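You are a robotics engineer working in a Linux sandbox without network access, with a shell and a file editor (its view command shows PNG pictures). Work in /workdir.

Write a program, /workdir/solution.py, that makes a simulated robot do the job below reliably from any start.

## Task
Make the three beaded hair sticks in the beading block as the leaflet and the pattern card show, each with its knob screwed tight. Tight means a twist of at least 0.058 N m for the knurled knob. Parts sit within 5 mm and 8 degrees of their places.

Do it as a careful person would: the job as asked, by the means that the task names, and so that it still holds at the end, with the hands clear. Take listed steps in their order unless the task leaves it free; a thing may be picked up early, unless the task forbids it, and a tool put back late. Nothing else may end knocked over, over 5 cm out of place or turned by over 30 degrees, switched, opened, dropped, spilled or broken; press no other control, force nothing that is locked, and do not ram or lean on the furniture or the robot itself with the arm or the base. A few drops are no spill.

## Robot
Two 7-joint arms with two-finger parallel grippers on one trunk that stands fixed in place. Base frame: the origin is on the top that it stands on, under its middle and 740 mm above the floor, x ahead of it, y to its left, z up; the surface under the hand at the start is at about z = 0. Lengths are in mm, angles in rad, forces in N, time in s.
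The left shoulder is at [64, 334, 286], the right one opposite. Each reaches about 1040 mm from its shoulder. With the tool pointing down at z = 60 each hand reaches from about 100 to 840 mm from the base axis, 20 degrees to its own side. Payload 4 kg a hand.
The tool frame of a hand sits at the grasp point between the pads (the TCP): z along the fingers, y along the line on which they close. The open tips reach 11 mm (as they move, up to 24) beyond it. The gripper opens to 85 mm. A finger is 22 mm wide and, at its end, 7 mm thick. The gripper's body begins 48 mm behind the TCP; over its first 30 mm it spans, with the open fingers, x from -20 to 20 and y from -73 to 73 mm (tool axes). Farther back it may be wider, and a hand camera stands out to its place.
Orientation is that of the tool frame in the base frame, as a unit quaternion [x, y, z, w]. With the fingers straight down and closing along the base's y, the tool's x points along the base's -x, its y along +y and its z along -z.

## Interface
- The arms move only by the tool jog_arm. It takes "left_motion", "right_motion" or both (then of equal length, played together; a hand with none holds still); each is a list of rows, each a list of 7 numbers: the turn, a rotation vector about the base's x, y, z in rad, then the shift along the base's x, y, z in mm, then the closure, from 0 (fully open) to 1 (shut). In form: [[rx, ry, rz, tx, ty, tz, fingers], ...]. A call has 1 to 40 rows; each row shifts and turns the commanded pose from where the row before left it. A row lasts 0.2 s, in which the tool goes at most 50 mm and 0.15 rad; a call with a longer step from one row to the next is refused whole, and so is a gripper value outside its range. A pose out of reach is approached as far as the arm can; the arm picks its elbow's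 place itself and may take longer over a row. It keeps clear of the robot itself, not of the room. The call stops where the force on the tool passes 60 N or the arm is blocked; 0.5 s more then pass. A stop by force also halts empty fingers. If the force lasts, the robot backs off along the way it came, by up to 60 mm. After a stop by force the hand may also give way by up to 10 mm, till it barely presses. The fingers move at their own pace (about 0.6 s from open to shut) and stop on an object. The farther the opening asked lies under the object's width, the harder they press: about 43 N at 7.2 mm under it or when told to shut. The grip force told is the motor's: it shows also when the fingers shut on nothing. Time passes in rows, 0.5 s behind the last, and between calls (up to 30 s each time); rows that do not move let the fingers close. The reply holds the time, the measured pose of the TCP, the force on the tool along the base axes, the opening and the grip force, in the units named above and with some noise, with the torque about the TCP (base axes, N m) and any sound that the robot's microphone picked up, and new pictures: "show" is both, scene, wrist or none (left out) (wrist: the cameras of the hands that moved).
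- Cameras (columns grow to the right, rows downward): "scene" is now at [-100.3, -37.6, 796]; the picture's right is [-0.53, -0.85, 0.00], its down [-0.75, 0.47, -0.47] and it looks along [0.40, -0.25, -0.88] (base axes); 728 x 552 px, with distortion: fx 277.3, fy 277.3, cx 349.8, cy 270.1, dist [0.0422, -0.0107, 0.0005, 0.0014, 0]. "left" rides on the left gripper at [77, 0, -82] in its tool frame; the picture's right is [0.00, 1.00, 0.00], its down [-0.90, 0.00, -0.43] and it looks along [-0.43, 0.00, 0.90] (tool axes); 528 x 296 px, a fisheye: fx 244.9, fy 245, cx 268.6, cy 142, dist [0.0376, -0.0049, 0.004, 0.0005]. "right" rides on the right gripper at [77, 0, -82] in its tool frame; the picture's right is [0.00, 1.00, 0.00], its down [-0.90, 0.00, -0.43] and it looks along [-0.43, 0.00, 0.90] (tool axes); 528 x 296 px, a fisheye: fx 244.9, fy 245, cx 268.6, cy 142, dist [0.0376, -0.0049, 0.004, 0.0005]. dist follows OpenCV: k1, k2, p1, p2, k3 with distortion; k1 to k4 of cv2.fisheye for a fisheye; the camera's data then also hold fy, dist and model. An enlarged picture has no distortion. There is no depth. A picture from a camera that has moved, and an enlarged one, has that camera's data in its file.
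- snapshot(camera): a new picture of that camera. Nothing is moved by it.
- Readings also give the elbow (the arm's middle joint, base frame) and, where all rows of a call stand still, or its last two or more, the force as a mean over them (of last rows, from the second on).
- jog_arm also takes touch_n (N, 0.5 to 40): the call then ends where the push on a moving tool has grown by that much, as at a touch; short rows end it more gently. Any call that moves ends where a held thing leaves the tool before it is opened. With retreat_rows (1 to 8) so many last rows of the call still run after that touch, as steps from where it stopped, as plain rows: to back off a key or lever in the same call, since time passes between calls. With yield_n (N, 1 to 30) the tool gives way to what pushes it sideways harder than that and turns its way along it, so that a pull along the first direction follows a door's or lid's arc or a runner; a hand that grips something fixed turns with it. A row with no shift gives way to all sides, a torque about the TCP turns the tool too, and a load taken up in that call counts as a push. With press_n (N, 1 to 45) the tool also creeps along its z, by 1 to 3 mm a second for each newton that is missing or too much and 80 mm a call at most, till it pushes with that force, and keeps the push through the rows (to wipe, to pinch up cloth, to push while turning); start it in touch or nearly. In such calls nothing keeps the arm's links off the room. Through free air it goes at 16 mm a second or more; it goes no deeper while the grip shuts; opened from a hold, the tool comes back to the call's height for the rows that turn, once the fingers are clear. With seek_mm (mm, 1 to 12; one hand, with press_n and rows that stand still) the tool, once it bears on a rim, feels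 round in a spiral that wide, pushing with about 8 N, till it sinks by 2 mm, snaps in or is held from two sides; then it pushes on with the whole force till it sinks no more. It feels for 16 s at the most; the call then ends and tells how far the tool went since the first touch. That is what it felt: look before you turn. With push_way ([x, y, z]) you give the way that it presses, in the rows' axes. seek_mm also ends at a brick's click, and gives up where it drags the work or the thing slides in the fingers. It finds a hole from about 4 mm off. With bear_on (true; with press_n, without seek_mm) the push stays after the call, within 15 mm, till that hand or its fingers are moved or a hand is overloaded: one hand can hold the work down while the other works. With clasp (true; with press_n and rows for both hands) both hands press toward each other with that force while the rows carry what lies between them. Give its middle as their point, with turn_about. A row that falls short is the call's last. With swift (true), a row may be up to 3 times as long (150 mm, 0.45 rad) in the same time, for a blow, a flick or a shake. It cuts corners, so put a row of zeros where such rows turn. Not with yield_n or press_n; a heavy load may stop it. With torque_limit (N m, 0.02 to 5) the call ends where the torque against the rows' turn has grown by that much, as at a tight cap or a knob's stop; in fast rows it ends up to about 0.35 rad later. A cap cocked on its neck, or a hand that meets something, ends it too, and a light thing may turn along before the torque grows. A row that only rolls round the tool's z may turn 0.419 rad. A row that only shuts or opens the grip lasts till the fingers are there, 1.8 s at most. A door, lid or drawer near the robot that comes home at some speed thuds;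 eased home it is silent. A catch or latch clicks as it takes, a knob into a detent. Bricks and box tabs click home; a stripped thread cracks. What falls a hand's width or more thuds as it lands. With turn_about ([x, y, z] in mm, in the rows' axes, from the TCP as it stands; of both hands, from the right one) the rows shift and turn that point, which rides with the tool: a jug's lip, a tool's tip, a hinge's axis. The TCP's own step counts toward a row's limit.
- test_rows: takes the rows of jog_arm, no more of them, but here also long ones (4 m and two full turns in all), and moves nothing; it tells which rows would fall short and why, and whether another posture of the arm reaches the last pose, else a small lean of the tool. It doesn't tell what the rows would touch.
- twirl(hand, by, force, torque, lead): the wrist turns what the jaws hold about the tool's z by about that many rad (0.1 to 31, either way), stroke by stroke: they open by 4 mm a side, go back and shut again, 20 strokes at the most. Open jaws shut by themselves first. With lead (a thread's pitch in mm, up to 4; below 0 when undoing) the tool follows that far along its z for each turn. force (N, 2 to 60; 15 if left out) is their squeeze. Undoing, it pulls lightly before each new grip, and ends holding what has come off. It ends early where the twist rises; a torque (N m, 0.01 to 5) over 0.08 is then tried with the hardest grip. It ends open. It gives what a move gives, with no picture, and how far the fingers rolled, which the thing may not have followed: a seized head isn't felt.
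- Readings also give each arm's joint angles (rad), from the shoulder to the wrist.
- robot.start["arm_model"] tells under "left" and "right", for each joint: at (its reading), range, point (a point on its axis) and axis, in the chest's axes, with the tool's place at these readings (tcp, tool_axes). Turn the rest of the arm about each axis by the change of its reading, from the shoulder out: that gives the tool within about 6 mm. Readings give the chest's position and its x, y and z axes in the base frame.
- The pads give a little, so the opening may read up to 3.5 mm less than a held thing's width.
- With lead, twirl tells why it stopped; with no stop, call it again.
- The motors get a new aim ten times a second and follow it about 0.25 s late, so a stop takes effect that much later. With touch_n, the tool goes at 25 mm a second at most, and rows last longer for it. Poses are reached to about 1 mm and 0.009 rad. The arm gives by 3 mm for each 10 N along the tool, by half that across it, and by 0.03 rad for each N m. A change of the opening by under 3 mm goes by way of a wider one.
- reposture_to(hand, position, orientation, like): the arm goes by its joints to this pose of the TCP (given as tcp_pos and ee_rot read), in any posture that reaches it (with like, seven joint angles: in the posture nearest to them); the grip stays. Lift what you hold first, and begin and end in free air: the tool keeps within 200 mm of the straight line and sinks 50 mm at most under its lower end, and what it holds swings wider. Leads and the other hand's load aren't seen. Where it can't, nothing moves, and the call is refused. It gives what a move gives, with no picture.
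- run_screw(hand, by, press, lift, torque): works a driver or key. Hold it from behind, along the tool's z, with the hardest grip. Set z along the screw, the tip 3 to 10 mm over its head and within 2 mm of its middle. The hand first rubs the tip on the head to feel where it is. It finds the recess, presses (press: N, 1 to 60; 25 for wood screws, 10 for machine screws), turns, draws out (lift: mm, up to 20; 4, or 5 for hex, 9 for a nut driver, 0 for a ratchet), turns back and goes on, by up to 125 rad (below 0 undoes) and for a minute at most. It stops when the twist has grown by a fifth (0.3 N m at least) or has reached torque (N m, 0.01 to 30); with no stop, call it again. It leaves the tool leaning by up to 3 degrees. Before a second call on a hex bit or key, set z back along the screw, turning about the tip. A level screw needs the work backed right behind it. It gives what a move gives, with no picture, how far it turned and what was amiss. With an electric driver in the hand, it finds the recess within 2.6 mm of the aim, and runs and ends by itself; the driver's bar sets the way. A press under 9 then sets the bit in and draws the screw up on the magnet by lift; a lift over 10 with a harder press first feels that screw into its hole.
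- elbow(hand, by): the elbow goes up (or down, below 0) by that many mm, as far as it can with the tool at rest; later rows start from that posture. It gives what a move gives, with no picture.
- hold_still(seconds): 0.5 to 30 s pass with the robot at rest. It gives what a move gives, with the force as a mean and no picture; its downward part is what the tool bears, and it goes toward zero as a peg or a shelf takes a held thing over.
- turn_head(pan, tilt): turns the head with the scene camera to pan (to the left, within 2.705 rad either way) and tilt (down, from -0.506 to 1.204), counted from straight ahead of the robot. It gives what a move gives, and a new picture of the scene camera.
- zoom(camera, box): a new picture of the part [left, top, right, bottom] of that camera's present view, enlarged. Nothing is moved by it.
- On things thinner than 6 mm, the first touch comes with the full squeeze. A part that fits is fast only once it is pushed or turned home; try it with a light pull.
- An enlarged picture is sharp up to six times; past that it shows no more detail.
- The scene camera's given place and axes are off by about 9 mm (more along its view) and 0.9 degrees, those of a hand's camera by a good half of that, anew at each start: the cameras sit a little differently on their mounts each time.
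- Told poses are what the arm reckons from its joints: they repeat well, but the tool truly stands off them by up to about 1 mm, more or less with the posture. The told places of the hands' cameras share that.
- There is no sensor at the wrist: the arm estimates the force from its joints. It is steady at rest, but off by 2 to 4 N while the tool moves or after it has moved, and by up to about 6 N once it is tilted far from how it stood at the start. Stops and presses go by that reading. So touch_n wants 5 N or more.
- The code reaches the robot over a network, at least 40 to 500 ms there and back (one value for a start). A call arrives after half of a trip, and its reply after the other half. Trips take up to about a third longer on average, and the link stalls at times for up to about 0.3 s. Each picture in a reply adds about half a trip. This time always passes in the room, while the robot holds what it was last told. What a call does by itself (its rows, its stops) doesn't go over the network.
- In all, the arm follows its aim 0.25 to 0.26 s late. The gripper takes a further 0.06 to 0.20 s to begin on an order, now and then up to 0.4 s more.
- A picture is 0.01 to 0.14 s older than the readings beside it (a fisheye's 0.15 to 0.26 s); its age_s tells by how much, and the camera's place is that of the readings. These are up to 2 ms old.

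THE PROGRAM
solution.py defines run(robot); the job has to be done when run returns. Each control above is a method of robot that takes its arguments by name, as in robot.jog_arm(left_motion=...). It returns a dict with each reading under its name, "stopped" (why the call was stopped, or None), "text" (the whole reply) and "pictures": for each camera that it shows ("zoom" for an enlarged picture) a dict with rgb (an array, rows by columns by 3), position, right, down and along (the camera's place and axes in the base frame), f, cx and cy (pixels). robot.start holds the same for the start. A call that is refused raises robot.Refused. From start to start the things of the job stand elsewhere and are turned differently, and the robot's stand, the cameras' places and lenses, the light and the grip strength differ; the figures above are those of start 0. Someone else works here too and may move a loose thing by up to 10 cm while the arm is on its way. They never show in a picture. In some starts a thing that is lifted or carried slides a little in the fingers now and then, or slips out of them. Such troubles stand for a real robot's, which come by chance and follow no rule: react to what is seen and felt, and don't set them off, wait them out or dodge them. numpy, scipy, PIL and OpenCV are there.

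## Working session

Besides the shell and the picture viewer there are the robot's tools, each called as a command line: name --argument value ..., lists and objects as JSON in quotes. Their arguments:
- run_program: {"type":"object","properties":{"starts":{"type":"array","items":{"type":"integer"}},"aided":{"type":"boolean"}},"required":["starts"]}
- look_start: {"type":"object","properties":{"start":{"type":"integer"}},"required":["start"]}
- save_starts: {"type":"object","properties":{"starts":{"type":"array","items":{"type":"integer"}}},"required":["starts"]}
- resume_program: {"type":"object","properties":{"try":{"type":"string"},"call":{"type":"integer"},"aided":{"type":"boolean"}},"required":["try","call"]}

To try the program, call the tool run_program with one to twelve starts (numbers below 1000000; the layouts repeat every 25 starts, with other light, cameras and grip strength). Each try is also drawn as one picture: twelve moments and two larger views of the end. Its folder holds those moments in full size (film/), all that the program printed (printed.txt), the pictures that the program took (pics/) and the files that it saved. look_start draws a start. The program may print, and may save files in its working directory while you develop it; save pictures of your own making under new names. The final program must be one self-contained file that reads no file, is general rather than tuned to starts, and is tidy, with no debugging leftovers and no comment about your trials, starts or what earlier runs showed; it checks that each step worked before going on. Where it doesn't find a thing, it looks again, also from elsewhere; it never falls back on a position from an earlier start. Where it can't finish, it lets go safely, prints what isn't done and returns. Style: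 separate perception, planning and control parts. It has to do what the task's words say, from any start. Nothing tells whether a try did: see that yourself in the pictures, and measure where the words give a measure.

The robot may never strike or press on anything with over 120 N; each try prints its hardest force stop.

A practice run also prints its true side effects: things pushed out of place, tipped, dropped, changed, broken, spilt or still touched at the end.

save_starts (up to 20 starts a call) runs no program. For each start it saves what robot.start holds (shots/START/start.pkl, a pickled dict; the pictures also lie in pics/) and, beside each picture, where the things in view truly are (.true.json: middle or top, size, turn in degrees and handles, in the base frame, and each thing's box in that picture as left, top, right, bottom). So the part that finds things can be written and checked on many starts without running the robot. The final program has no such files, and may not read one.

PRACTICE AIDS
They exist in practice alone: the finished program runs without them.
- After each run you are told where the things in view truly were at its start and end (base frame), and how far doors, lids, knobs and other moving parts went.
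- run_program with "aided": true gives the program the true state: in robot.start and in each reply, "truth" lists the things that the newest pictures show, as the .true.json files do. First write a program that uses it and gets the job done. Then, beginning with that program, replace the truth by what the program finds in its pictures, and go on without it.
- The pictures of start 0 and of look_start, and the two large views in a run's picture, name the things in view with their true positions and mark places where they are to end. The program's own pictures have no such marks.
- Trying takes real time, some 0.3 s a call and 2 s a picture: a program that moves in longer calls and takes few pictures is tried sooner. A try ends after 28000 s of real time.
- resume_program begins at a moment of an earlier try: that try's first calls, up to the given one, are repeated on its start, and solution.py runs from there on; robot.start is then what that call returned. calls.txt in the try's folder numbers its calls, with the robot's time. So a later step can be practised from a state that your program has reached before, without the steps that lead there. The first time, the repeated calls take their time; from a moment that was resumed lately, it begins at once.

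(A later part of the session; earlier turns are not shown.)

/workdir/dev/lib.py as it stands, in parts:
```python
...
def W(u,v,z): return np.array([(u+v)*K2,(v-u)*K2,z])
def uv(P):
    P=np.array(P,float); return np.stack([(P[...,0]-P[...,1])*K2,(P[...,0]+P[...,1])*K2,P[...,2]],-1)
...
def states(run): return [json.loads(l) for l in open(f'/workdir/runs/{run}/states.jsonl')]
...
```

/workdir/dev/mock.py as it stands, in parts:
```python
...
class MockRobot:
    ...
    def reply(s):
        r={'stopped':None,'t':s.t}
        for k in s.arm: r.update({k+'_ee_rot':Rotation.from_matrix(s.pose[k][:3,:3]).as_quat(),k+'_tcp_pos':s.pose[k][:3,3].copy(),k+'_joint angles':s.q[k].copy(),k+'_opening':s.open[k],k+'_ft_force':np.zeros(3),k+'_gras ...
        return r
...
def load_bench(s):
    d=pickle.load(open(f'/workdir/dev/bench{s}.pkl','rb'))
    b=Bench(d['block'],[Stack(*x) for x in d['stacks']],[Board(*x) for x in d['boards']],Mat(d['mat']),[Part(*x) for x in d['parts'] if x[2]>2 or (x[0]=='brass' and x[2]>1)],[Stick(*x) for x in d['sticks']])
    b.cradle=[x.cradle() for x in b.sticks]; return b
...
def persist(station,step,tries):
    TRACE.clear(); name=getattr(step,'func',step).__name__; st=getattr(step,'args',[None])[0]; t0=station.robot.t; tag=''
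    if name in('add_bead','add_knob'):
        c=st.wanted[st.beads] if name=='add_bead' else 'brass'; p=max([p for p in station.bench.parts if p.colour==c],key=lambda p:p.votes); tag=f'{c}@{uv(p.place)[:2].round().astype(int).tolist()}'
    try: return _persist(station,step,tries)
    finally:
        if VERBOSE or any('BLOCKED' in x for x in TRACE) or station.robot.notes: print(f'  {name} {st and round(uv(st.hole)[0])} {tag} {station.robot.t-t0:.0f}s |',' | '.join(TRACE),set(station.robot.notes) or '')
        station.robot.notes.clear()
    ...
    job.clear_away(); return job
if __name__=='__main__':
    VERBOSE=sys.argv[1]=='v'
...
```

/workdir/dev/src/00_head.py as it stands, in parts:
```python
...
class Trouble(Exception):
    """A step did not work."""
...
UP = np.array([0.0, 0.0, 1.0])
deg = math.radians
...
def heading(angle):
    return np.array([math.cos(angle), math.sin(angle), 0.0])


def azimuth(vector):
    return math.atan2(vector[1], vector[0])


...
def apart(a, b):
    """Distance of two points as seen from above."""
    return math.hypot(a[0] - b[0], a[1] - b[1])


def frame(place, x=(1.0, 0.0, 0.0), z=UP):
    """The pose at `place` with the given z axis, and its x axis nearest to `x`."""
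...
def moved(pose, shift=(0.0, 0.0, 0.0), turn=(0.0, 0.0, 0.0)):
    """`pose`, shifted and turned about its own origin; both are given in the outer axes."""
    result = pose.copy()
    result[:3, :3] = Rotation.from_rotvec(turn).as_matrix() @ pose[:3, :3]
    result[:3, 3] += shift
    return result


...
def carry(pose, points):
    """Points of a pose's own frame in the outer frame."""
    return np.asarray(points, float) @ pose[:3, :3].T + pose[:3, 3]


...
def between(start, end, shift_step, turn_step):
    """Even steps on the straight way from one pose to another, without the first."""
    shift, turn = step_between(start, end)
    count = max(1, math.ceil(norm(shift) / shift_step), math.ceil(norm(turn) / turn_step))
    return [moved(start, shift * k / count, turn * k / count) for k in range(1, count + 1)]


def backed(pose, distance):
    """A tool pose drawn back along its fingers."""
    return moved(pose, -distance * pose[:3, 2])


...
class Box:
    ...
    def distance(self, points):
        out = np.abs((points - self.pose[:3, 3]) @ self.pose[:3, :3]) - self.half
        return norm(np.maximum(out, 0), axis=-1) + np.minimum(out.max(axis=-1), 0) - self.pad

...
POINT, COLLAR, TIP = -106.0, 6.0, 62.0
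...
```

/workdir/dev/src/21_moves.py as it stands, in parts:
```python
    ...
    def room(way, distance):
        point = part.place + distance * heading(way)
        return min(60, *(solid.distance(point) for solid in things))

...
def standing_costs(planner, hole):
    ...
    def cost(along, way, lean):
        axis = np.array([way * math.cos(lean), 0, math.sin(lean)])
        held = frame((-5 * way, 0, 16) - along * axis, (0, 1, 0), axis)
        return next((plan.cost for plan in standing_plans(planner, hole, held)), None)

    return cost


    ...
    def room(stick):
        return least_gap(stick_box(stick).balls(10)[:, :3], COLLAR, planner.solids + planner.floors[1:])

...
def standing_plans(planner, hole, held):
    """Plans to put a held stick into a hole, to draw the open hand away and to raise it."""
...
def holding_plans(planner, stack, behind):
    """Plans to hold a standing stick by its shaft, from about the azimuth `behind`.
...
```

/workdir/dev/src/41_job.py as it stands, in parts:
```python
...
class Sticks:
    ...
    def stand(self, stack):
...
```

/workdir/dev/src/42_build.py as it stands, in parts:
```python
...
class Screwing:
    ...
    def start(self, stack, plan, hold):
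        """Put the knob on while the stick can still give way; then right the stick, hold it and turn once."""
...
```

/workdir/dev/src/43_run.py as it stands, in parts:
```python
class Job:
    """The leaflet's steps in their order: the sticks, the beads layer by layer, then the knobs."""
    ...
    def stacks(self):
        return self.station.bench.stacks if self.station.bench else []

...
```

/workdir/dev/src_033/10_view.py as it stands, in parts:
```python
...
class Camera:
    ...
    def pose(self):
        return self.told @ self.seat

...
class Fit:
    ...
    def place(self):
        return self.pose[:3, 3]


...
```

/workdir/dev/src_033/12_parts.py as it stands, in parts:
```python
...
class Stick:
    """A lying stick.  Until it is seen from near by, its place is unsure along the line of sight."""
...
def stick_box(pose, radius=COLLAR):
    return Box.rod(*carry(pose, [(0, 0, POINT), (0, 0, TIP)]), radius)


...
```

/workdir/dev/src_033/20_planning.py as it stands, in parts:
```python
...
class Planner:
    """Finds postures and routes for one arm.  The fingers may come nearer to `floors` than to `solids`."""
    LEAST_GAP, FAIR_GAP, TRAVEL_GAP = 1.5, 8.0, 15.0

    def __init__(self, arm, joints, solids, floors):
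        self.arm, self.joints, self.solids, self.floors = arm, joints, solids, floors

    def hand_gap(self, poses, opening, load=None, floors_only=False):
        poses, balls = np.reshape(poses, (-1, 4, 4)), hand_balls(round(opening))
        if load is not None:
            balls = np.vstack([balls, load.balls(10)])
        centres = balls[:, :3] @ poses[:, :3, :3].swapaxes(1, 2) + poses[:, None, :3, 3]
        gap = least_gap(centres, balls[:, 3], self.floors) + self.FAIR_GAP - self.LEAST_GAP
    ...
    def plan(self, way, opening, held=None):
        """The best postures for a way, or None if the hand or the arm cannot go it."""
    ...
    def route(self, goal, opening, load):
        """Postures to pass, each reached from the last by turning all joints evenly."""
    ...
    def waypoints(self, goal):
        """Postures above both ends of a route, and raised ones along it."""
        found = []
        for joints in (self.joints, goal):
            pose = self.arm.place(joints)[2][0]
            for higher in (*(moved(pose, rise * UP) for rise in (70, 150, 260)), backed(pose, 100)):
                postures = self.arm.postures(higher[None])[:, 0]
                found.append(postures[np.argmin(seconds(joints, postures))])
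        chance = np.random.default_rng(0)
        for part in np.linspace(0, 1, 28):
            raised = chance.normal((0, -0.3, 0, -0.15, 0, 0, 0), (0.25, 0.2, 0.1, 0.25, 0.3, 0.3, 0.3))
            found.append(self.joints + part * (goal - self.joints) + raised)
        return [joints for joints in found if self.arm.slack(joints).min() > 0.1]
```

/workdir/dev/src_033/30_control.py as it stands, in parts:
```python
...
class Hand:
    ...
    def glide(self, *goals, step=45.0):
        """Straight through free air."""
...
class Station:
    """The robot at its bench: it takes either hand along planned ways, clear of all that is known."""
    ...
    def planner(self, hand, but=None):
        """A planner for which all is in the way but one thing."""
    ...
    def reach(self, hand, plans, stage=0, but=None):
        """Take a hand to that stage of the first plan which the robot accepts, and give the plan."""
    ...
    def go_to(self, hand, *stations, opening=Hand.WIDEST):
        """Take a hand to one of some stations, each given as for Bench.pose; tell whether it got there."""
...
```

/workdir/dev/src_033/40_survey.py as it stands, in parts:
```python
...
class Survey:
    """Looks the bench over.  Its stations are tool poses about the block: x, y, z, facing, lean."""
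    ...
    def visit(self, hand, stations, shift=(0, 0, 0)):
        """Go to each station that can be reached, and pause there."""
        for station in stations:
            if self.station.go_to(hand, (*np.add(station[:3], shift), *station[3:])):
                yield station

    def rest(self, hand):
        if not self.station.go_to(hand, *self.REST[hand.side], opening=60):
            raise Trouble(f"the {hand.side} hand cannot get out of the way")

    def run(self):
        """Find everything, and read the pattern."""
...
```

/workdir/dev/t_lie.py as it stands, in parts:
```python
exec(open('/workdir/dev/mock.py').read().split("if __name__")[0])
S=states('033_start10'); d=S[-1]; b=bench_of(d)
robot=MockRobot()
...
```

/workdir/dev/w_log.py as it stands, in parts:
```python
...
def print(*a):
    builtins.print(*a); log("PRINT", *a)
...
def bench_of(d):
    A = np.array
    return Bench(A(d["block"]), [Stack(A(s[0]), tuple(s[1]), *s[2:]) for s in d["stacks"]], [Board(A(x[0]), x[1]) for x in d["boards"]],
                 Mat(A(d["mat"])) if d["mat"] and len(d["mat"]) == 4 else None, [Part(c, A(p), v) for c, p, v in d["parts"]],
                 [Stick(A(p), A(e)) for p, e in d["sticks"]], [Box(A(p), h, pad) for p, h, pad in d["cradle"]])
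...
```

```bash
cd /workdir; python - <<'E'
p='/workdir/dev/src/40_survey.py'; s=open(p).read()
s=s.replace('''    def rest(self, hand):
        if not self.station.go_to(hand, *self.REST[hand.side], opening=60):
            raise Trouble(f"the {hand.side} hand cannot get out of the way")
''','''    def rest(self, hand):
        while not self.station.go_to(hand, *self.REST[hand.side], opening=60):
            if not self.station.back_out(hand):
                raise Trouble(f"the {hand.side} hand cannot get out of the way")
''')
open(p,'w').write(s)
p='/workdir/dev/src/30_control.py'; s=open(p).read()
s+='''
    def back_out(self, hand):
        """Draw a hand from a tight place, back along its fingers and upwards; tell whether that gave it more room."""
        gap = functools.partial(self.planner(hand).hand_gap, opening=hand.opening, load=hand.load)
        present, ways = gap(hand.aim), []
        for back, rise in itertools.product((35, 70), (0, 60, 130)):
            clear = backed(hand.aim, back)
            way = between(hand.aim, clear, 12, 1) + between(clear, moved(clear, rise * UP), 20, 1)
            if gap(way) > present - 3 and gap(way[-1]) > present + 5:
                ways.append(way)
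        if ways:
            hand.glide(*max(ways, key=lambda way: gap(way[-1])))
        return bool(ways)
'''
open(p,'w').write(s)
E
cat > dev/t_back.py <<'E'
exec(open('/workdir/dev/mock.py').read().split("if __name__")[0])
S=states('033_start8'); d=S[-1]
for k in range(3):
    b=bench_of(d)
    robot=MockRobot()
    for s,q in zip(('left','right'),d['joints']): robot.q[s]=np.array(q); robot.pose[s]=robot.arm[s].place(robot.q[s])[2][0]
    robot.open={'left':28.,'right':60.}; robot.start.update(robot.reply())
    job=Job(robot); st=job.station; st.bench=b
    job.survey.rest(st.right); stack=b.stacks[k]
    hold=st.reach(st.left,holding_plans(st.planner(st.left,stack),stack,azimuth(b.block[:3,1])+deg(15)),2,stack)
    print(uv(st.left.pose[:3,3]), 'direct', st.go_to(st.left,*Survey.REST['left']))
    print(st.back_out(st.left), uv(st.left.pose[:3,3])); job.survey.rest(st.left); print(uv(st.left.pose[:3,3]), st.back_out(st.left))
E
python dev/t_back.py
sed -i 's/^def measure_stick(st,views): return .*/def measure_stick(st,views): return st.pose if st.pose[2,3]<10 else frame(W(191.5,min((-32,-80,-128),key=lambda v:abs(v-uv(st.pose[:3,3])[1])),20),UP,W(1,0,0))/' dev/mock.py
cat > dev/t_relay.py <<'E'
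exec(open('/workdir/dev/mock.py').read().split("if __name__")[0])
S=states('033_start10'); d=S[-1]
rng=np.random.default_rng(int(sys.argv[1])); n=0
while n<12:
    b=bench_of(d)
    robot=MockRobot()
    for k,q in zip(('left','right'),d['joints']): robot.q[k]=np.array(q); robot.pose[k]=robot.arm[k].place(robot.q[k])[2][0]
    robot.open={'left':28.,'right':60.}; robot.start.update(robot.reply())
    job=Job(robot); st=job.station; st.bench=b
    if n:
        P=W(rng.uniform(250,680),rng.uniform(-280,120),6); a=rng.uniform(0,2*math.pi)
        stick=Stick(frame(P,UP,heading(a)),P+300*UP); b.sticks=[]
        line=carry(stick.pose,[(0,0,z) for z in np.linspace(POINT,TIP,20)]); pl=st.planner(st.left)
        if min(s.distance(line).min() for s in pl.solids+pl.floors[1:])<4: continue
        b.sticks=[stick]
    n+=1; stack=[s for s in b.stacks if not s.standing][0]; TRACE.clear(); t=time.time(); P=b.sticks[0].pose[:3,3]
    try: job.sticks.stand(stack); r='ok'
    except Trouble as e: r=str(e)
    print(uv(P).round(),r,round(time.time()-t),' | '.join(TRACE),set(robot.notes))
E
python dev/t_relay.py 0 | cut -c1-700
```

```text
[354.17 -33.52  85.35] direct False
True [340.83  16.77 262.19]
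[-18.69 211.66 450.15] False
[429.93 -33.55  85.35] direct False
True [423.27  18.04 262.19]
[-18.69 211.66 450.15] False
[504.93 -33.73  85.35] direct False
True [498.27  17.86 262.19]
[-18.69 211.66 450.15] False
[611.  28.   7.] ok 13 take:BLOCKED[6.3] | go_to:f0 l0 c2 g40 z430 10s | take:f18 l-20 c2 g14 z34 5s | take:f18 l-10 c2 g9 z28 4s | take:f18 l-10 c2 g9 z28 1s | put_down:f180 l-10 c2 g9 z27 6s [cpu1.9] | go_to:f-90 l-35 c2 g40 z200 9s | take:f180 l-20 c6 g14 z34 9s [cpu2.6] | take:f180 l-10 c8 g9 z27 1s | take:f180 l-10 c8 g9 z27 1s | insert:f-30 l80 c5 g15 z118 11s | insert:f-30 l80 c3 g15 z118 1s set()
[257.  45.   6.] ok 3 take:f14 l-20 c4 g9 z34 11s [cpu2.1] | take:f14 l-10 c5 g7 z28 4s | take:f14 l-10 c5 g7 z28 1s | go_to:f-90 l-35 c0 g40 z200 2s | insert:f-30 l80 c5 g14 z118 12s | insert:f-30 l80 c3 g14 z118 1s set()
[459.  76.   6.] the left hand has no way to where it is needed 3 take:f21 l0 c11 g19 z36 11s | take:f21 l0 c9 g9 z26 1s | take:f21 l0 c9 g9 z26 1s | go_to:f-90 l-35 c0 g40 z200 2s | insert:BLOCKED[1.1] set()
[286.  53.   6.] ok 3 take:f-32 l-10 c7 g10 z35 11s [cpu2.0] | take:f-32 l-10 c6 g5 z28 1s | take:f-32 l-10 c6 g5 z28 1s | go_to:f-90 l-35 c0 g40 z200 2s | insert:f-30 l80 c5 g14 z118 13s | insert:f-30 l80 c3 g14 z118 1s set()
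[ 395. -220.    6.] ok 12 take:BLOCKED[3.8] | go_to:f0 l0 c2 g40 z430 10s | take:f-153 l-10 c6 g9 z35 5s | take:f-153 l25 c69 g9 z28 7s | take:f-153 l25 c68 g9 z28 1s | put_down:f180 l25 c5 g9 z28 18s [cpu3.3] | go_to:f-90 l-35 c3 g40 z200 11s | take:f180 l-20 c6 g14 z34 9s [cpu2.5] | take:f180 l-10 c8 g9 z28 1s | take:f180 l-10 c8 g9 z28 1s | insert:f-30 l80 c5 g14 z118 11s | insert:f-30 l80 c3 g14 z118 1s set()
[ 424. -201.    6.] the right hand has no way to where it is needed 3 take:f-102 l30 c49 g6 z35 9s [cpu1.7] | take:BLOCKED[0.5] | go_to:f0 l0 c2 g40 z430 8s | take:f78 l-10 c5 g9 z34 7s | take:BLOCKED[0.5] set()
[336.  97.   6.] ok 3 take:f176 l-20 c4 g8 z34 10s [cpu2.1] | take:f176 l-10 c7 g6 z28 1s | take:f176 l-10 c7 g6 z28 1s | go_to:f-90 l-35 c0 g40 z200 2s | insert:f-30 l80 c5 g14 z118 12s | insert:f-30 l80 c3 g14 z118 1s set()
[649. 107.   6.] the right hand has no way to where it is needed 5 take:BLOCKED[3.8] | go_to:f0 l0 c2 g40 z430 10s | take:f50 l12 c12 g2 z36 7s | take:BLOCKED[0.8] set()
[314. 109.   6.] ok 19 take:f5 l-10 c11 g3 z35 12s [cpu1.8] | take:BLOCKED[3.8] | go_to:f0 l0 c1 g40 z430 6s | take:f5 l-30 c5 g5 z35 7s | take:f5 l12 c148 g5 z28 9s | take:f5 l12 c146 g5 z28 1s | put_down:f180 l12 c5 g9 z28 16s [cpu7.7] | go_to:f-90 l-35 c3 g40 z200 11s | take:f180 l-20 c6 g14 z34 9s [cpu2.0] | take:f180 l-10 c8 g9 z28 1s | take:f180 l-10 c8 g9 z28 1s | insert:f-30 l80 c5 g14 z118 13s | insert:f-30 l80 c3 g14 z118 1s set()
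[ 482. -103.    6.] the right hand has no way to where it is needed 3 take:BLOCKED[1.5] | go_to:f0 l0 c2 g40 z430 10s | take:f20 l-10 c4 g9 z34 6s | take:BLOCKED[0.7] set()
[267.  13.   6.] the left hand has no way to where it is needed 9 take:f-94 l-10 c67 g10 z35 10s [cpu7.0] | take:f-94 l-10 c65 g7 z28 1s | take:f-94 l-10 c65 g7 z28 1s | go_to:f-90 l-35 c0 g40 z200 2s | insert:BLOCKED[1.2] set()
[278.  57.   6.] the left hand has no way to where it is needed 4 take:f69 l-10 c8 g10 z35 11s [cpu1.9] | take:f69 l0 c9 g9 z26 4s | take:f69 l0 c9 g9 z26 1s | go_to:f-90 l-35 c0 g40 z200 2s | insert:BLOCKED[1.6] set()
```

```bash
cd /workdir; cat > dev/t_relay2.py <<'E'
exec(open('/workdir/dev/mock.py').read().split("if __name__")[0])
S=states('033_start10'); d=S[-1]
_e=Station._enter
def enter(s,hand,plan,stage,but):
    try: return _e(s,hand,plan,stage,but)
    except Blocked as e: print('   enter:',e,np.round(hand.joints,2),np.round(plan.joints[0],2)); raise
Station._enter=enter
for (u,v,a) in [(459,76,21),(267,13,-94),(278,57,69)]:
    b=bench_of(d)
    robot=MockRobot()
    for k,q in zip(('left','right'),d['joints']): robot.q[k]=np.array(q); robot.pose[k]=robot.arm[k].place(robot.q[k])[2][0]
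    robot.open={'left':28.,'right':60.}; robot.start.update(robot.reply())
    job=Job(robot); st=job.station; st.bench=b
    P=W(u,v,6); b.sticks=[Stick(frame(P,UP,heading(deg(a-45))),P+300*UP)]
    stack=[s for s in b.stacks if not s.standing][0]; TRACE.clear()
    try: job.sticks.stand(stack); r='ok'
    except Trouble as e: r=str(e)
    print(uv(P).round(),r,' | '.join(TRACE)); print(job.sticks.held, [round(p.cost,1) for p in standing_plans(st.planner(st.left),stack.hole,job.sticks.held)])
E
python dev/t_relay2.py | cut -c1-400
```

```text
   enter: no route [ 1.08  1.07 -0.    0.43  0.    1.63 -0.66] [ 2.15  1.02  0.47  1.8  -1.51 -1.13  0.32]
[459.  76.   6.] the left hand has no way to where it is needed take:f21 l0 c11 g19 z36 11s | take:f21 l0 c9 g9 z26 1s | take:f21 l0 c9 g9 z26 1s | go_to:f-90 l-35 c0 g40 z200 2s | insert:BLOCKED[1.1]
[[ 0.   0.   1.  -5. ]
 [ 0.   1.  -0.  -0. ]
 [-1.   0.   0.  20.3]
 [ 0.   0.   0.   1. ]] [np.float64(8.6)]
   enter: no route [ 1.29  0.58 -0.04  2.12 -0.22 -0.77  0.12] [ 2.56  0.88  1.12  1.73 -0.16  0.82  0.74]
   enter: no route [ 1.29  0.58 -0.04  2.12 -0.22 -0.77  0.12] [ 2.56  0.88  1.12  1.73 -0.16  0.82 -2.4 ]
   enter: no route [ 1.41  0.68 -0.    1.26  0.15  1.3   0.97] [ 2.15  0.96  0.49  1.81 -1.58 -0.95  0.41]
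[267.  13.   6.] the left hand has no way to where it is needed take:f-94 l-10 c67 g10 z35 10s [cpu6.7] | take:f-94 l-10 c65 g8 z28 1s | take:f-94 l-10 c65 g8 z28 1s | go_to:f-90 l-35 c0 g40 z200 2s | insert:BLOCKED[1.2]
[[-0.17 -0.    0.98 24.54]
 [-0.    1.    0.    0.  ]
 [-0.98 -0.   -0.17 18.09]
 [ 0.    0.    0.    1.  ]] [np.float64(4.6)]
   enter: no route [ 1.21  0.58 -0.    1.42  0.    1.14 -1.63] [ 2.15  1.02  0.47  1.8  -1.51 -1.13  0.32]
[278.  57.   6.] the left hand has no way to where it is needed take:f69 l-10 c8 g10 z35 11s [cpu1.8] | take:f69 l0 c9 g9 z26 4s | take:f69 l0 c9 g9 z26 1s | go_to:f-90 l-35 c0 g40 z200 2s | insert:BLOCKED[1.6]
[[ 0.  -0.   1.  -5. ]
 [ 0.   1.   0.   0. ]
 [-1.   0.   0.  20.3]
 [ 0.   0.   0.   1. ]] [np.float64(8.2)]
```

```bash
cd /workdir; python - <<'E'
p='/workdir/dev/src/20_planning.py'; s=open(p).read()
s=s.replace('''        chance = np.random.default_rng(0)
        for part in np.linspace(0, 1, 28):
            raised = chance.normal(''','''        for part in np.linspace(0, 1, 28):
            raised = self.CHANCE.normal(''')
s=s.replace('''    LEAST_GAP, FAIR_GAP, TRAVEL_GAP = 1.5, 8.0, 15.0
''','''    LEAST_GAP, FAIR_GAP, TRAVEL_GAP = 1.5, 8.0, 15.0
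    CHANCE = np.random.default_rng(0)
''')
open(p,'w').write(s)
E
sed -i 's/try: job.sticks.stand(stack); r=/try: _persist(st,lambda:job.sticks.stand(stack),8); r=/' dev/t_relay2.py; python dev/t_relay2.py | cut -c1-400
```

```text
   enter: no route [ 1.08  1.07 -0.    0.43  0.    1.63 -0.66] [ 2.15  1.02  0.47  1.8  -1.51 -1.13  0.32]
trying again: the left hand has no way to where it is needed
   enter: no route [ 1.08  1.07 -0.    0.43  0.    1.63 -0.66] [ 2.15  1.02  0.47  1.8  -1.51 -1.13  0.32]
trying again: the left hand has no way to where it is needed
   enter: no route [ 1.08  1.07 -0.    0.43  0.    1.63 -0.66] [ 2.15  1.02  0.47  1.8  -1.51 -1.13  0.32]
trying again: the left hand has no way to where it is needed
   enter: no route [ 1.08  1.07 -0.    0.43  0.    1.63 -0.66] [ 2.15  1.02  0.47  1.8  -1.51 -1.13  0.32]
trying again: the left hand has no way to where it is needed
   enter: no route [ 1.08  1.07 -0.    0.43  0.    1.63 -0.66] [ 2.15  1.02  0.47  1.8  -1.51 -1.13  0.32]
trying again: the left hand has no way to where it is needed
   enter: no route [ 1.08  1.07 -0.    0.43  0.    1.63 -0.66] [ 2.15  1.02  0.47  1.8  -1.51 -1.13  0.32]
trying again: the left hand has no way to where it is needed
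   enter: no route [ 1.08  1.07 -0.    0.43  0.    1.63 -0.66] [ 2.15  1.02  0.47  1.8  -1.51 -1.13  0.32]
trying again: the left hand has no way to where it is needed
   enter: no route [ 1.08  1.07 -0.    0.43  0.    1.63 -0.66] [ 2.15  1.02  0.47  1.8  -1.51 -1.13  0.32]
[459.  76.   6.] the left hand has no way to where it is needed take:f21 l0 c11 g19 z36 11s [cpu1.5] | take:f21 l0 c9 g9 z26 1s | take:f21 l0 c9 g9 z26 1s | go_to:f-90 l-35 c0 g40 z200 2s | insert:BLOCKED[0.5] | insert:BLOCKED[0.7] | insert:BLOCKED[1.1] | insert:BLOCKED[0.7] | insert:BLOCKED[0.4] | insert:BLOCKED[1.0] | insert:BLOCKED[0.6] | insert:BLOCKED[1.1]
[[ 0.   0.   1.  -5. ]
 [ 0.   1.  -0.  -0. ]
 [-1.   0.   0.  20.3]
 [ 0.   0.   0.   1. ]] [np.float64(8.6)]
   enter: no route [ 1.29  0.58 -0.04  2.12 -0.22 -0.77  0.12] [ 2.56  0.88  1.12  1.73 -0.16  0.82  0.74]
   enter: no route [ 1.29  0.58 -0.04  2.12 -0.22 -0.77  0.12] [ 2.56  0.88  1.12  1.73 -0.16  0.82 -2.4 ]
   enter: no route [ 1.41  0.68 -0.    1.26  0.15  1.3   0.97] [ 2.15  0.96  0.49  1.81 -1.58 -0.95  0.41]
trying again: the left hand has no way to where it is needed
   enter: no route [ 1.41  0.68 -0.    1.26  0.15  1.3   0.97] [ 2.15  0.96  0.49  1.81 -1.58 -0.95  0.41]
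trying again: the left hand has no way to where it is needed
   enter: no route [ 1.41  0.68 -0.    1.26  0.15  1.3   0.97] [ 2.15  0.96  0.49  1.81 -1.58 -0.95  0.41]
trying again: the left hand has no way to where it is needed
   enter: no route [ 1.41  0.68 -0.    1.26  0.15  1.3   0.97] [ 2.15  0.96  0.49  1.81 -1.58 -0.95  0.41]
trying again: the left hand has no way to where it is needed
   enter: no route [ 1.41  0.68 -0.    1.26  0.15  1.3   0.97] [ 2.15  0.96  0.49  1.81 -1.58 -0.95  0.41]
trying again: the left hand has no way to where it is needed
   enter: no route [ 1.41  0.68 -0.    1.26  0.15  1.3   0.97] [ 2.15  0.96  0.49  1.81 -1.58 -0.95  0.41]
trying again: the left hand has no way to where it is needed
   enter: no route [ 1.41  0.68 -0.    1.26  0.15  1.3   0.97] [ 2.15  0.96  0.49  1.81 -1.58 -0.95  0.41]
trying again: the left hand has no way to where it is needed
   enter: no route [ 1.41  0.68 -0.    1.26  0.15  1.3   0.97] [ 2.15  0.96  0.49  1.81 -1.58 -0.95  0.41]
[267.  13.   6.] the left hand has no way to where it is needed take:f-94 l-10 c67 g10 z35 10s [cpu8.3] | take:f-94 l-10 c65 g8 z28 1s | take:f-94 l-10 c65 g8 z28 1s | go_to:f-90 l-35 c0 g40 z200 2s | insert:BLOCKED[0.4] | insert:BLOCKED[0.5] | insert:BLOCKED[0.5] | insert:BLOCKED[0.5] | insert:BLOCKED[0.8] | insert:BLOCKED[0.8] | insert:BLOCKED[1.0] | insert:BLOCKED[0.4]
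[[-0.17 -0.    0.98 24.54]
 [-0.    1.    0.    0.  ]
 [-0.98 -0.   -0.17 18.09]
 [ 0.    0.    0.    1.  ]] [np.float64(4.6)]
   enter: no route [ 1.21  0.58 -0.    1.42  0.    1.14 -1.63] [ 2.15  1.02  0.47  1.8  -1.51 -1.13  0.32]
trying again: the left hand has no way to where it is needed
   enter: no route [ 1.21  0.58 -0.    1.42  0.    1.14 -1.63] [ 2.15  1.02  0.47  1.8  -1.51 -1.13  0.32]
trying again: the left hand has no way to where it is needed
   enter: no route [ 1.21  0.58 -0.    1.42  0.    1.14 -1.63] [ 2.15  1.02  0.47  1.8  -1.51 -1.13  0.32]
trying again: the left hand has no way to where it is needed
   enter: no route [ 1.21  0.58 -0.    1.42  0.    1.14 -1.63] [ 2.15  1.02  0.47  1.8  -1.51 -1.13  0.32]
trying again: the left hand has no way to where it is needed
   enter: no route [ 1.21  0.58 -0.    1.42  0.    1.14 -1.63] [ 2.15  1.02  0.47  1.8  -1.51 -1.13  0.32]
trying again: the left hand has no way to where it is needed
   enter: no route [ 1.21  0.58 -0.    1.42  0.    1.14 -1.63] [ 2.15  1.02  0.47  1.8  -1.51 -1.13  0.32]
trying again: the left hand has no way to where it is needed
   enter: no route [ 1.21  0.58 -0.    1.42  0.    1.14 -1.63] [ 2.15  1.02  0.47  1.8  -1.51 -1.13  0.32]
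trying again: the left hand has no way to where it is needed
   enter: no route [ 1.21  0.58 -0.    1.42  0.    1.14 -1.63] [ 2.15  1.02  0.47  1.8  -1.51 -1.13  0.32]
[278.  57.   6.] the left hand has no way to where it is needed take:f69 l-10 c8 g10 z35 11s [cpu1.6] | take:f69 l0 c9 g9 z26 4s | take:f69 l0 c9 g9 z26 1s | go_to:f-90 l-35 c0 g40 z200 2s | insert:BLOCKED[0.5] | insert:BLOCKED[1.3] | insert:BLOCKED[0.7] | insert:BLOCKED[0.6] | insert:BLOCKED[1.0] | insert:BLOCKED[1.8] | insert:BLOCKED[0.5] | insert:BLOCKED[1.0]
[[ 0.  -0.   1.  -5. ]
 [ 0.   1.   0.   0. ]
 [-1.   0.   0.  20.3]
 [ 0.   0.   0.   1. ]] [np.float64(8.2)]
```

```bash
cd /workdir; python - <<'E'
p='/workdir/dev/src/21_moves.py'; s=open(p).read()
s=s.replace('''        return next((plan.cost for plan in standing_plans(planner, hole, held)), None)

    return cost
''','''        return next((plan.cost for plan in itertools.islice(standing_plans(planner, hole, held), 4)
                     if planner.route(plan.joints[0], 2 * COLLAR, stick_box(held))), None)

    return cost
''')
open(p,'w').write(s)
E
python dev/t_relay2.py | cut -c1-600; python dev/t_relay.py 1 | cut -c1-330
```

```text
[459.  76.   6.] ok take:BLOCKED[12.1] | go_to:f0 l0 c2 g40 z430 10s | take:f21 l-20 c2 g14 z34 7s | take:f21 l-10 c2 g9 z28 4s | take:f21 l-10 c2 g9 z28 1s | put_down:f180 l-10 c2 g9 z28 7s [cpu2.3] | go_to:f-90 l-35 c2 g40 z200 9s | take:f180 l-20 c6 g14 z34 9s [cpu2.9] | take:f180 l-10 c8 g9 z28 1s | take:f180 l-10 c8 g9 z28 1s | insert:f-30 l80 c5 g14 z118 11s | insert:f-30 l80 c3 g14 z118 1s
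[[-0.17  0.    0.98 -5.  ]
 [-0.    1.   -0.    0.  ]
 [-0.98 -0.   -0.17 23.3 ]
 [ 0.    0.    0.    1.  ]] []
   enter: no route [ 1.29  0.58 -0.04  2.12 -0.22 -0.77  0.12] [ 2.56  0.88  1.12  1.73 -0.16  0.82  0.74]
   enter: no route [ 1.29  0.58 -0.04  2.12 -0.22 -0.77  0.12] [ 2.56  0.88  1.12  1.73 -0.16  0.82 -2.4 ]
trying again: the right hand has no way to where it is needed
trying again: the right hand has no way to where it is needed
trying again: the right hand has no way to where it is needed
trying again: the right hand has no way to where it is needed
trying again: the right hand has no way to where it is needed
trying again: the right hand has no way to where it is needed
trying again: the right hand has no way to where it is needed
[267.  13.   6.] the right hand has no way to where it is needed take:f-94 l-20 c67 g9 z35 11s [cpu9.1] | take:BLOCKED[3.9] | go_to:f0 l0 c1 g40 z430 6s | take:f-94 l12 c12 g4 z36 12s | take:f-94 l12 c67 g8 z28 8s | take:f-94 l12 c66 g8 z28 1s | put_down:BLOCKED[22.3] | put_down:BLOCKED[22.4] | put_down:BLOCKED[22.5] | put_down:BLOCKED[22.8] | put_down:BLOCKED[23.3] | put_down:BLOCKED[23.3] | put_down:BLOCKED[22.3] | put_down:BLOCKED[21.6]
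[[ 0.21  0.    0.98 24.34]
 [-0.    1.   -0.    0.  ]
 [-0.98 -0.    0.21 27.54]
 [ 0.    0.    0.    1.  ]] []
   enter: no route [ 1.04  0.59 -0.    1.42 -0.19  1.15  1.76] [2.17 0.9  0.52 1.81 1.54 0.94 0.48]
[278.  57.   6.] ok take:f69 l-10 c8 g10 z35 11s [cpu2.5] | take:f-111 l10 c51 g9 z28 13s [cpu2.2] | take:f-111 l10 c49 g9 z28 1s | go_to:f-90 l-35 c0 g40 z200 2s | insert:f150 l-80 c9 g14 z118 17s [cpu1.7] | insert:f150 l-80 c5 g14 z118 1s
[[ 0.17 -0.   -0.98  5.  ]
 [ 0.   -1.    0.   -0.  ]
 [-0.98 -0.   -0.17 23.3 ]
 [ 0.    0.    0.    1.  ]] []
[611.  28.   7.] ok 12 take:BLOCKED[5.3] | go_to:f0 l0 c2 g40 z430 10s | take:f18 l-20 c2 g14 z34 5s | take:f18 l-10 c2 g9 z28 4s | take:f18 l-10 c2 g9 z28 1s | put_down:f180 l-10 c2 g9 z27 6s [cpu2.3] | go_to:f-90 l-35 c2 g40 z200 8s | take:f180 l-20 c6 g14 z34 9s [cpu3.0] | take:f180 l-10 c8 g9 z27 1s | take:f180 l-10 c8 g9 z2
[262.  21.   6.] the right hand has no way to where it is needed 37 take:f-121 l-20 c64 g7 z34 11s [cpu8.9] | take:BLOCKED[4.1] | go_to:f0 l0 c1 g40 z430 6s | take:f-121 l-0 c12 g2 z35 11s | take:f-121 l12 c68 g5 z28 5s | take:f-121 l12 c67 g5 z28 1s | put_down:BLOCKED[23.2] set()
[392.  35.   6.] ok 4 take:f154 l-20 c5 g10 z33 11s [cpu2.6] | take:f154 l-10 c7 g9 z28 5s | take:f154 l-10 c7 g9 z28 1s | go_to:f-90 l-35 c0 g40 z200 2s | insert:f-30 l80 c6 g14 z118 13s | insert:f-30 l80 c3 g14 z118 1s set()
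[ 445. -226.    6.] ok 14 take:f10 l20 c114 g2 z36 7s [cpu5.9] | take:BLOCKED[0.5] | go_to:f0 l0 c2 g40 z430 7s | take:f-170 l-10 c6 g9 z35 6s | take:f-170 l25 c8 g9 z28 7s | take:f-170 l25 c8 g9 z28 1s | put_down:f180 l25 c5 g9 z28 18s [cpu2.6] | go_to:f-90 l-35 c2 g40 z200 11s | take:f180 l-20 c6 g14 z34 9s [cpu3.4] | take:f18
[ 337. -175.    6.] the right hand has no way to where it is needed 2 take:BLOCKED[1.3] | go_to:f0 l0 c2 g40 z430 10s | take:BLOCKED[0.4] set()
[ 369. -216.    6.] the right hand has no way to where it is needed 2 take:f34 l-10 c10 g4 z34 9s | take:BLOCKED[0.4] | go_to:f0 l0 c1 g40 z430 5s | take:f34 l-20 c4 g9 z36 7s | take:BLOCKED[0.4] set()
[ 472. -234.    6.] the right hand has no way to where it is needed 2 take:BLOCKED[1.4] | go_to:f0 l0 c2 g40 z430 10s | take:f-91 l-20 c2 g10 z33 2s | take:BLOCKED[0.5] set()
[ 368. -277.    6.] the right hand has no way to where it is needed 3 take:BLOCKED[2.6] | go_to:f0 l0 c2 g40 z430 10s | take:f-83 l-20 c3 g9 z35 4s | take:BLOCKED[0.4] set()
[560.  54.   6.] ok 2 take:f146 l-30 c7 g6 z32 9s | take:f146 l-10 c11 g3 z28 8s | take:f146 l-10 c10 g3 z28 1s | go_to:f-90 l-35 c0 g40 z200 2s | insert:f-30 l80 c6 g14 z118 13s | insert:f-30 l80 c3 g14 z118 1s set()
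[ 607. -255.    6.] ok 9 take:BLOCKED[0.4] | go_to:f0 l0 c2 g40 z430 10s | take:f-18 l-20 c2 g10 z34 5s | take:f-18 l-10 c2 g9 z28 4s | take:f-18 l-10 c2 g9 z28 1s | put_down:f180 l-10 c3 g9 z28 9s [cpu3.2] | go_to:f-90 l-35 c2 g40 z200 8s | take:f180 l-20 c6 g14 z34 9s [cpu3.6] | take:f180 l-10 c8 g9 z28 1s | take:f180 l-10 c8 
[ 460. -195.    6.] ok 9 take:f-87 l30 c48 g8 z35 8s | take:BLOCKED[0.5] | go_to:f0 l0 c2 g40 z430 7s | take:f93 l-10 c6 g8 z34 7s | take:f93 l25 c69 g9 z28 8s | take:f93 l25 c68 g9 z28 1s | put_down:f180 l25 c3 g9 z28 11s [cpu2.2] | go_to:f-90 l-35 c3 g40 z200 11s | take:f180 l-20 c6 g14 z34 9s [cpu2.9] | take:f180 l-10 c8 g9 z
[ 639. -273.    6.] ok 8 take:BLOCKED[0.3] | go_to:f0 l0 c2 g40 z430 10s | take:f154 l-20 c4 g9 z35 9s | take:f154 l-10 c4 g9 z28 7s | take:f154 l-10 c3 g9 z28 1s | put_down:f180 l-10 c3 g9 z28 11s [cpu2.6] | go_to:f-90 l-30 c2 g40 z240 8s | take:f180 l-20 c6 g14 z34 9s [cpu2.9] | take:f180 l-10 c8 g9 z28 1s | take:f180 l-10 c8 
```

```bash
cd /workdir; cat > dev/t_sticks.py <<'E'
exec(open('/workdir/dev/mock.py').read().split("if __name__")[0])
VERBOSE=True
import glob
def only_sticks(b):
    robot=MockRobot(); job=Job(robot); job.station.bench=b; st=job.station
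    for h in(st.left,st.right): h.glide(moved(h.aim,40*UP)); job.survey.rest(h)
    list(job.survey.visit(st.left,Survey.HOLE_STATIONS['left'][-1:]))
    for stack in sorted(b.stacks,key=lambda s:-apart(s.hole,st.left.arm.shoulder)):
        persist(st,functools.partial(job.sticks.stand,stack),3)
for s in map(int,sys.argv[1:]):
    t=time.time(); print('== layout',s)
    try: only_sticks(load_bench(s))
    except Trouble as e: print('GAVE UP',e)
    print('  cpu',round(time.time()-t))
E
(python dev/t_sticks.py 0 1 2 3 4 5 > dev/o1.txt 2>&1 &); python dev/t_sticks.py 6 7 8 9 10 11 > dev/o2.txt 2>&1; sleep 10; cat dev/o1.txt dev/o2.txt | cut -c1-260
```

```text
== layout 6
  stand 504  36s | take:f-0 l-10 c6 g8 z35 6s [cpu1.7] | take:f-0 l-10 c5 g8 z35 1s | take:f-0 l-10 c5 g8 z35 1s | insert:f-15 l80 c2 g40 z117 11s | insert:f-15 l80 c1 g40 z117 1s 
trying again: the left hand has no way to where it is needed
  stand 429  42s | take:f-1 l-19 c5 g9 z36 10s [cpu2.2] | take:BLOCKED[3.7] | take:f0 l-20 c4 g9 z34 2s [cpu2.1] | take:f-0 l-20 c3 g9 z34 1s | take:f-0 l-20 c3 g9 z34 1s | insert:f-23 l70 c3 g40 z119 12s | insert:f-23 l70 c1 g40 z119 1s 
  stand 354  39s | go_to:f0 l0 c2 g40 z430 10s | go_to:f-90 l0 c1 g40 z330 4s | go_to:f-90 l0 c1 g40 z330 4s | go_to:f90 l0 c3 g40 z330 10s | go_to:f90 l0 c1 g40 z330 4s | go_to:f-90 l-35 c2 g40 z200 6s | go_to:BLOCKED[0.0] 
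Traceback (most recent call last):
  File "/workdir/dev/t_sticks.py", line 12, in <module>
    try: only_sticks(load_bench(s))
         ~~~~~~~~~~~^^^^^^^^^^^^^^^
  File "/workdir/dev/t_sticks.py", line 9, in only_sticks
    persist(st,functools.partial(job.sticks.stand,stack),3)
    ~~~~~~~^^^^^^^^^^^^^^^^^^^^^^^^^^^^^^^^^^^^^^^^^^^^^^^^
  File "<string>", line 81, in persist
  File "sol", line 2087, in persist
  File "sol", line 2131, in stand
  File "sol", line 2148, in choose
  File "sol", line 2078, in search_sticks
  File "sol", line 2038, in note_sticks
AttributeError: 'types.SimpleNamespace' object has no attribute 'fisheye'
```

```bash
cd /workdir; cat dev/o1.txt | cut -c1-260; pgrep -af t_sticks; sed -n '/^def stick_grasp_plans/,/^def over_hole/p' dev/src/21_moves.py
```

```text
== layout 0
  stand 506  36s | take:f-0 l-10 c6 g9 z35 6s [cpu1.9] | take:f-0 l-10 c5 g8 z35 1s | take:f-0 l-10 c5 g8 z35 1s | insert:f-15 l80 c2 g40 z117 11s | insert:f-15 l80 c1 g40 z117 1s 
  stand 431  40s | take:f-1 l-19 c5 g9 z36 10s [cpu2.1] | take:f-0 l-20 c3 g9 z36 1s | take:f-0 l-20 c3 g9 z36 1s | insert:f-23 l70 c2 g40 z121 10s | insert:f-23 l70 c1 g40 z121 1s 
  stand 356  41s | take:f-1 l-20 c4 g10 z34 10s [cpu2.9] | take:f-0 l-20 c2 g10 z34 1s | take:f-0 l-20 c2 g10 z34 1s | insert:f-30 l70 c3 g40 z119 12s | insert:f-30 l70 c1 g40 z119 1s 
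  cpu 10
== layout 1
  stand 505  36s | take:f-0 l-10 c6 g9 z35 6s [cpu1.8] | take:f0 l-10 c5 g9 z35 1s | take:f0 l-10 c5 g9 z35 1s | insert:f-15 l80 c2 g40 z117 11s | insert:f-15 l80 c1 g40 z117 1s 
  stand 430  40s | take:f-0 l-20 c5 g9 z36 10s [cpu2.0] | take:f0 l-20 c3 g9 z36 1s | take:f0 l-20 c3 g9 z36 1s | insert:f-22 l70 c2 g40 z121 10s | insert:f-22 l70 c1 g40 z121 1s 
  stand 355  41s | take:f0 l-20 c4 g9 z34 10s [cpu2.6] | take:f0 l-20 c2 g10 z34 1s | take:f0 l-20 c2 g10 z34 1s | insert:f-30 l70 c3 g40 z119 12s | insert:f-30 l70 c1 g40 z119 1s 
  cpu 10
== layout 2
  stand 504  36s | take:f0 l-10 c6 g9 z35 6s [cpu1.7] | take:f-0 l-10 c5 g9 z35 1s | take:f-0 l-10 c5 g9 z35 1s | insert:f-15 l80 c2 g40 z117 11s | insert:f-15 l80 c1 g40 z117 1s 
  stand 429  40s | take:f-0 l-20 c5 g9 z36 10s [cpu2.1] | take:f-0 l-20 c3 g9 z36 1s | take:f-0 l-20 c3 g9 z36 1s | insert:f-23 l70 c2 g40 z121 11s | insert:f-23 l70 c1 g40 z121 1s 
  stand 354  41s | take:f0 l-20 c4 g10 z34 10s [cpu2.7] | take:f-0 l-20 c2 g9 z34 1s | take:f-0 l-20 c2 g9 z34 1s | insert:f-30 l70 c3 g40 z119 12s | insert:f-30 l70 c1 g40 z119 1s 
  cpu 10
== layout 3
  stand 504  36s | take:f0 l-20 c5 g6 z33 6s [cpu1.7] | take:f-0 l-20 c5 g6 z33 1s | take:f-0 l-20 c5 g6 z33 1s | insert:f-23 l70 c2 g40 z119 11s | insert:f-23 l70 c1 g40 z119 1s 
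  stand 429  38s | take:f0 l-20 c5 g9 z36 9s [cpu1.6] | take:f-0 l-20 c3 g9 z36 1s | take:f-0 l-20 c3 g9 z36 1s | insert:f-23 l70 c2 g40 z121 10s | insert:f-23 l70 c1 g40 z121 1s 
  stand 354  41s | take:f0 l-20 c4 g10 z34 10s [cpu2.7] | take:f-0 l-20 c2 g9 z34 1s | take:f-0 l-20 c2 g9 z34 1s | insert:f-30 l70 c3 g40 z119 12s | insert:f-30 l70 c1 g40 z119 1s 
  cpu 9
== layout 4
  stand 505  35s | take:f0 l-20 c6 g6 z33 6s [cpu1.7] | take:f-0 l-20 c5 g6 z33 1s | take:f-0 l-20 c5 g6 z33 1s | insert:f-23 l70 c2 g40 z119 11s | insert:f-23 l70 c1 g40 z119 1s 
  stand 430  38s | take:f-0 l-20 c5 g9 z36 9s [cpu1.6] | take:f-0 l-20 c3 g9 z36 1s | take:f-0 l-20 c3 g9 z36 1s | insert:f-23 l70 c2 g40 z121 10s | insert:f-23 l70 c1 g40 z121 1s 
  stand 355  42s | take:f-0 l-20 c4 g10 z34 10s [cpu3.8] | take:f-0 l-20 c2 g10 z34 1s | take:f-0 l-20 c2 g10 z34 1s | insert:f-23 l70 c3 g33 z119 12s | insert:f-23 l70 c1 g33 z119 1s 
  cpu 10
== layout 5
  stand 504  36s | take:f-1 l-10 c6 g9 z35 6s [cpu1.7] | take:f-0 l-10 c5 g8 z35 1s | take:f-0 l-10 c5 g8 z35 1s | insert:f-15 l80 c2 g40 z117 11s | insert:f-15 l80 c1 g40 z117 1s 
  stand 429  40s | take:f-1 l-20 c5 g9 z36 10s [cpu2.1] | take:f-0 l-20 c3 g9 z36 1s | take:f-0 l-20 c3 g9 z36 1s | insert:f-23 l70 c2 g40 z121 10s | insert:f-23 l70 c1 g40 z121 1s 
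  stand 354  41s | take:f-0 l-20 c4 g9 z34 10s | take:f-0 l-20 c2 g9 z34 1s | take:f-0 l-20 c2 g9 z34 1s | insert:f-30 l70 c3 g40 z119 12s | insert:f-30 l70 c1 g40 z119 1s 
  cpu 8
def stick_grasp_plans(planner, stick, sequel_cost):
    """Plans to take a lying stick, by choice by its collar and with the camera towards its pin.

    `sequel_cost` tells how well a grip suits what follows; it is None for one that does not.
    """
    def work_out(along, way, lean, roll):
        level = tool_pose(carry(stick, (0, 0, along)), azimuth(way * stick[:3, 2]), way * lean)
        tool = moved(level, turn=roll * stick[:3, 2])
        for depth in np.arange(8, -0.1, -1):
            grip = tool @ frame((5 * way, 0, depth - finger_reach(2 * COLLAR)))
            if planner.hand_gap(grip, STICK_OPENING, floors_only=True) >= planner.FAIR_GAP + 0.5:
                plan = planner.plan(approach(grip), STICK_OPENING, inverse(grip) @ stick)
                if plan is None or sequel_cost(along, way, lean) is None:
                    return None
                plan.cost += sequel_cost(along, way, lean)
                return plan
        return None

    return cheapest_first([(40 * (way < 0) - 2 * along + 3 * abs(roll) + 6 * abs(lean + deg(20)), (along, way, lean, roll))
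                           for along in (0, -30, -70) for way in (1, -1)
                           for lean in np.radians([0, -10, -20, -30, 12, 25])
                           for roll in np.radians([0, 12, -12, 22, -22, 32, -32])], work_out)


def standing_costs(planner, hole):
    """A function that tells the cost of standing a stick in a hole from a grip, or None if it cannot be done."""
    @functools.lru_cache(maxsize=None)
    def cost(along, way, lean):
        axis = np.array([way * math.cos(lean), 0, math.sin(lean)])
        held = frame((-5 * way, 0, 16) - along * axis, (0, 1, 0), axis)
        return next((plan.cost for plan in itertools.islice(standing_plans(planner, hole, held), 4)
                     if planner.route(plan.joints[0], 2 * COLLAR, stick_box(held))), None)

    return cost


def stick_laying_plans(planner, bench, held, suits):
    """Plans to lay a held stick on the bare table, at a pose that `suits`; the most open places come first."""
    def room(stick):
        return least_gap(stick_box(stick).balls(10)[:, :3], COLLAR, planner.solids + planner.floors[1:])

    sticks = [frame(spot + COLLAR * UP, UP, heading(way)) for way in ALL_ROUND[::3]
              for spot in grid(bench.block, (-180, 100), (-160, 130), 35).reshape(-1, 3)]
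    for stick in sorted((stick for stick in sticks if room(stick) > 15), key=room, reverse=True):
        tool = stick @ inverse(held)
        fall = max(planner.FAIR_GAP - planner.hand_gap(tool, 2 * COLLAR, floors_only=True), 0)
        plan = planner.plan([moved(tool, (fall + rise) * UP) for rise in (130, 20, 0)], STICK_OPENING, held)
        if plan and suits(stick):
            yield plan


def over_hole(held, facing, hole, rise):
```

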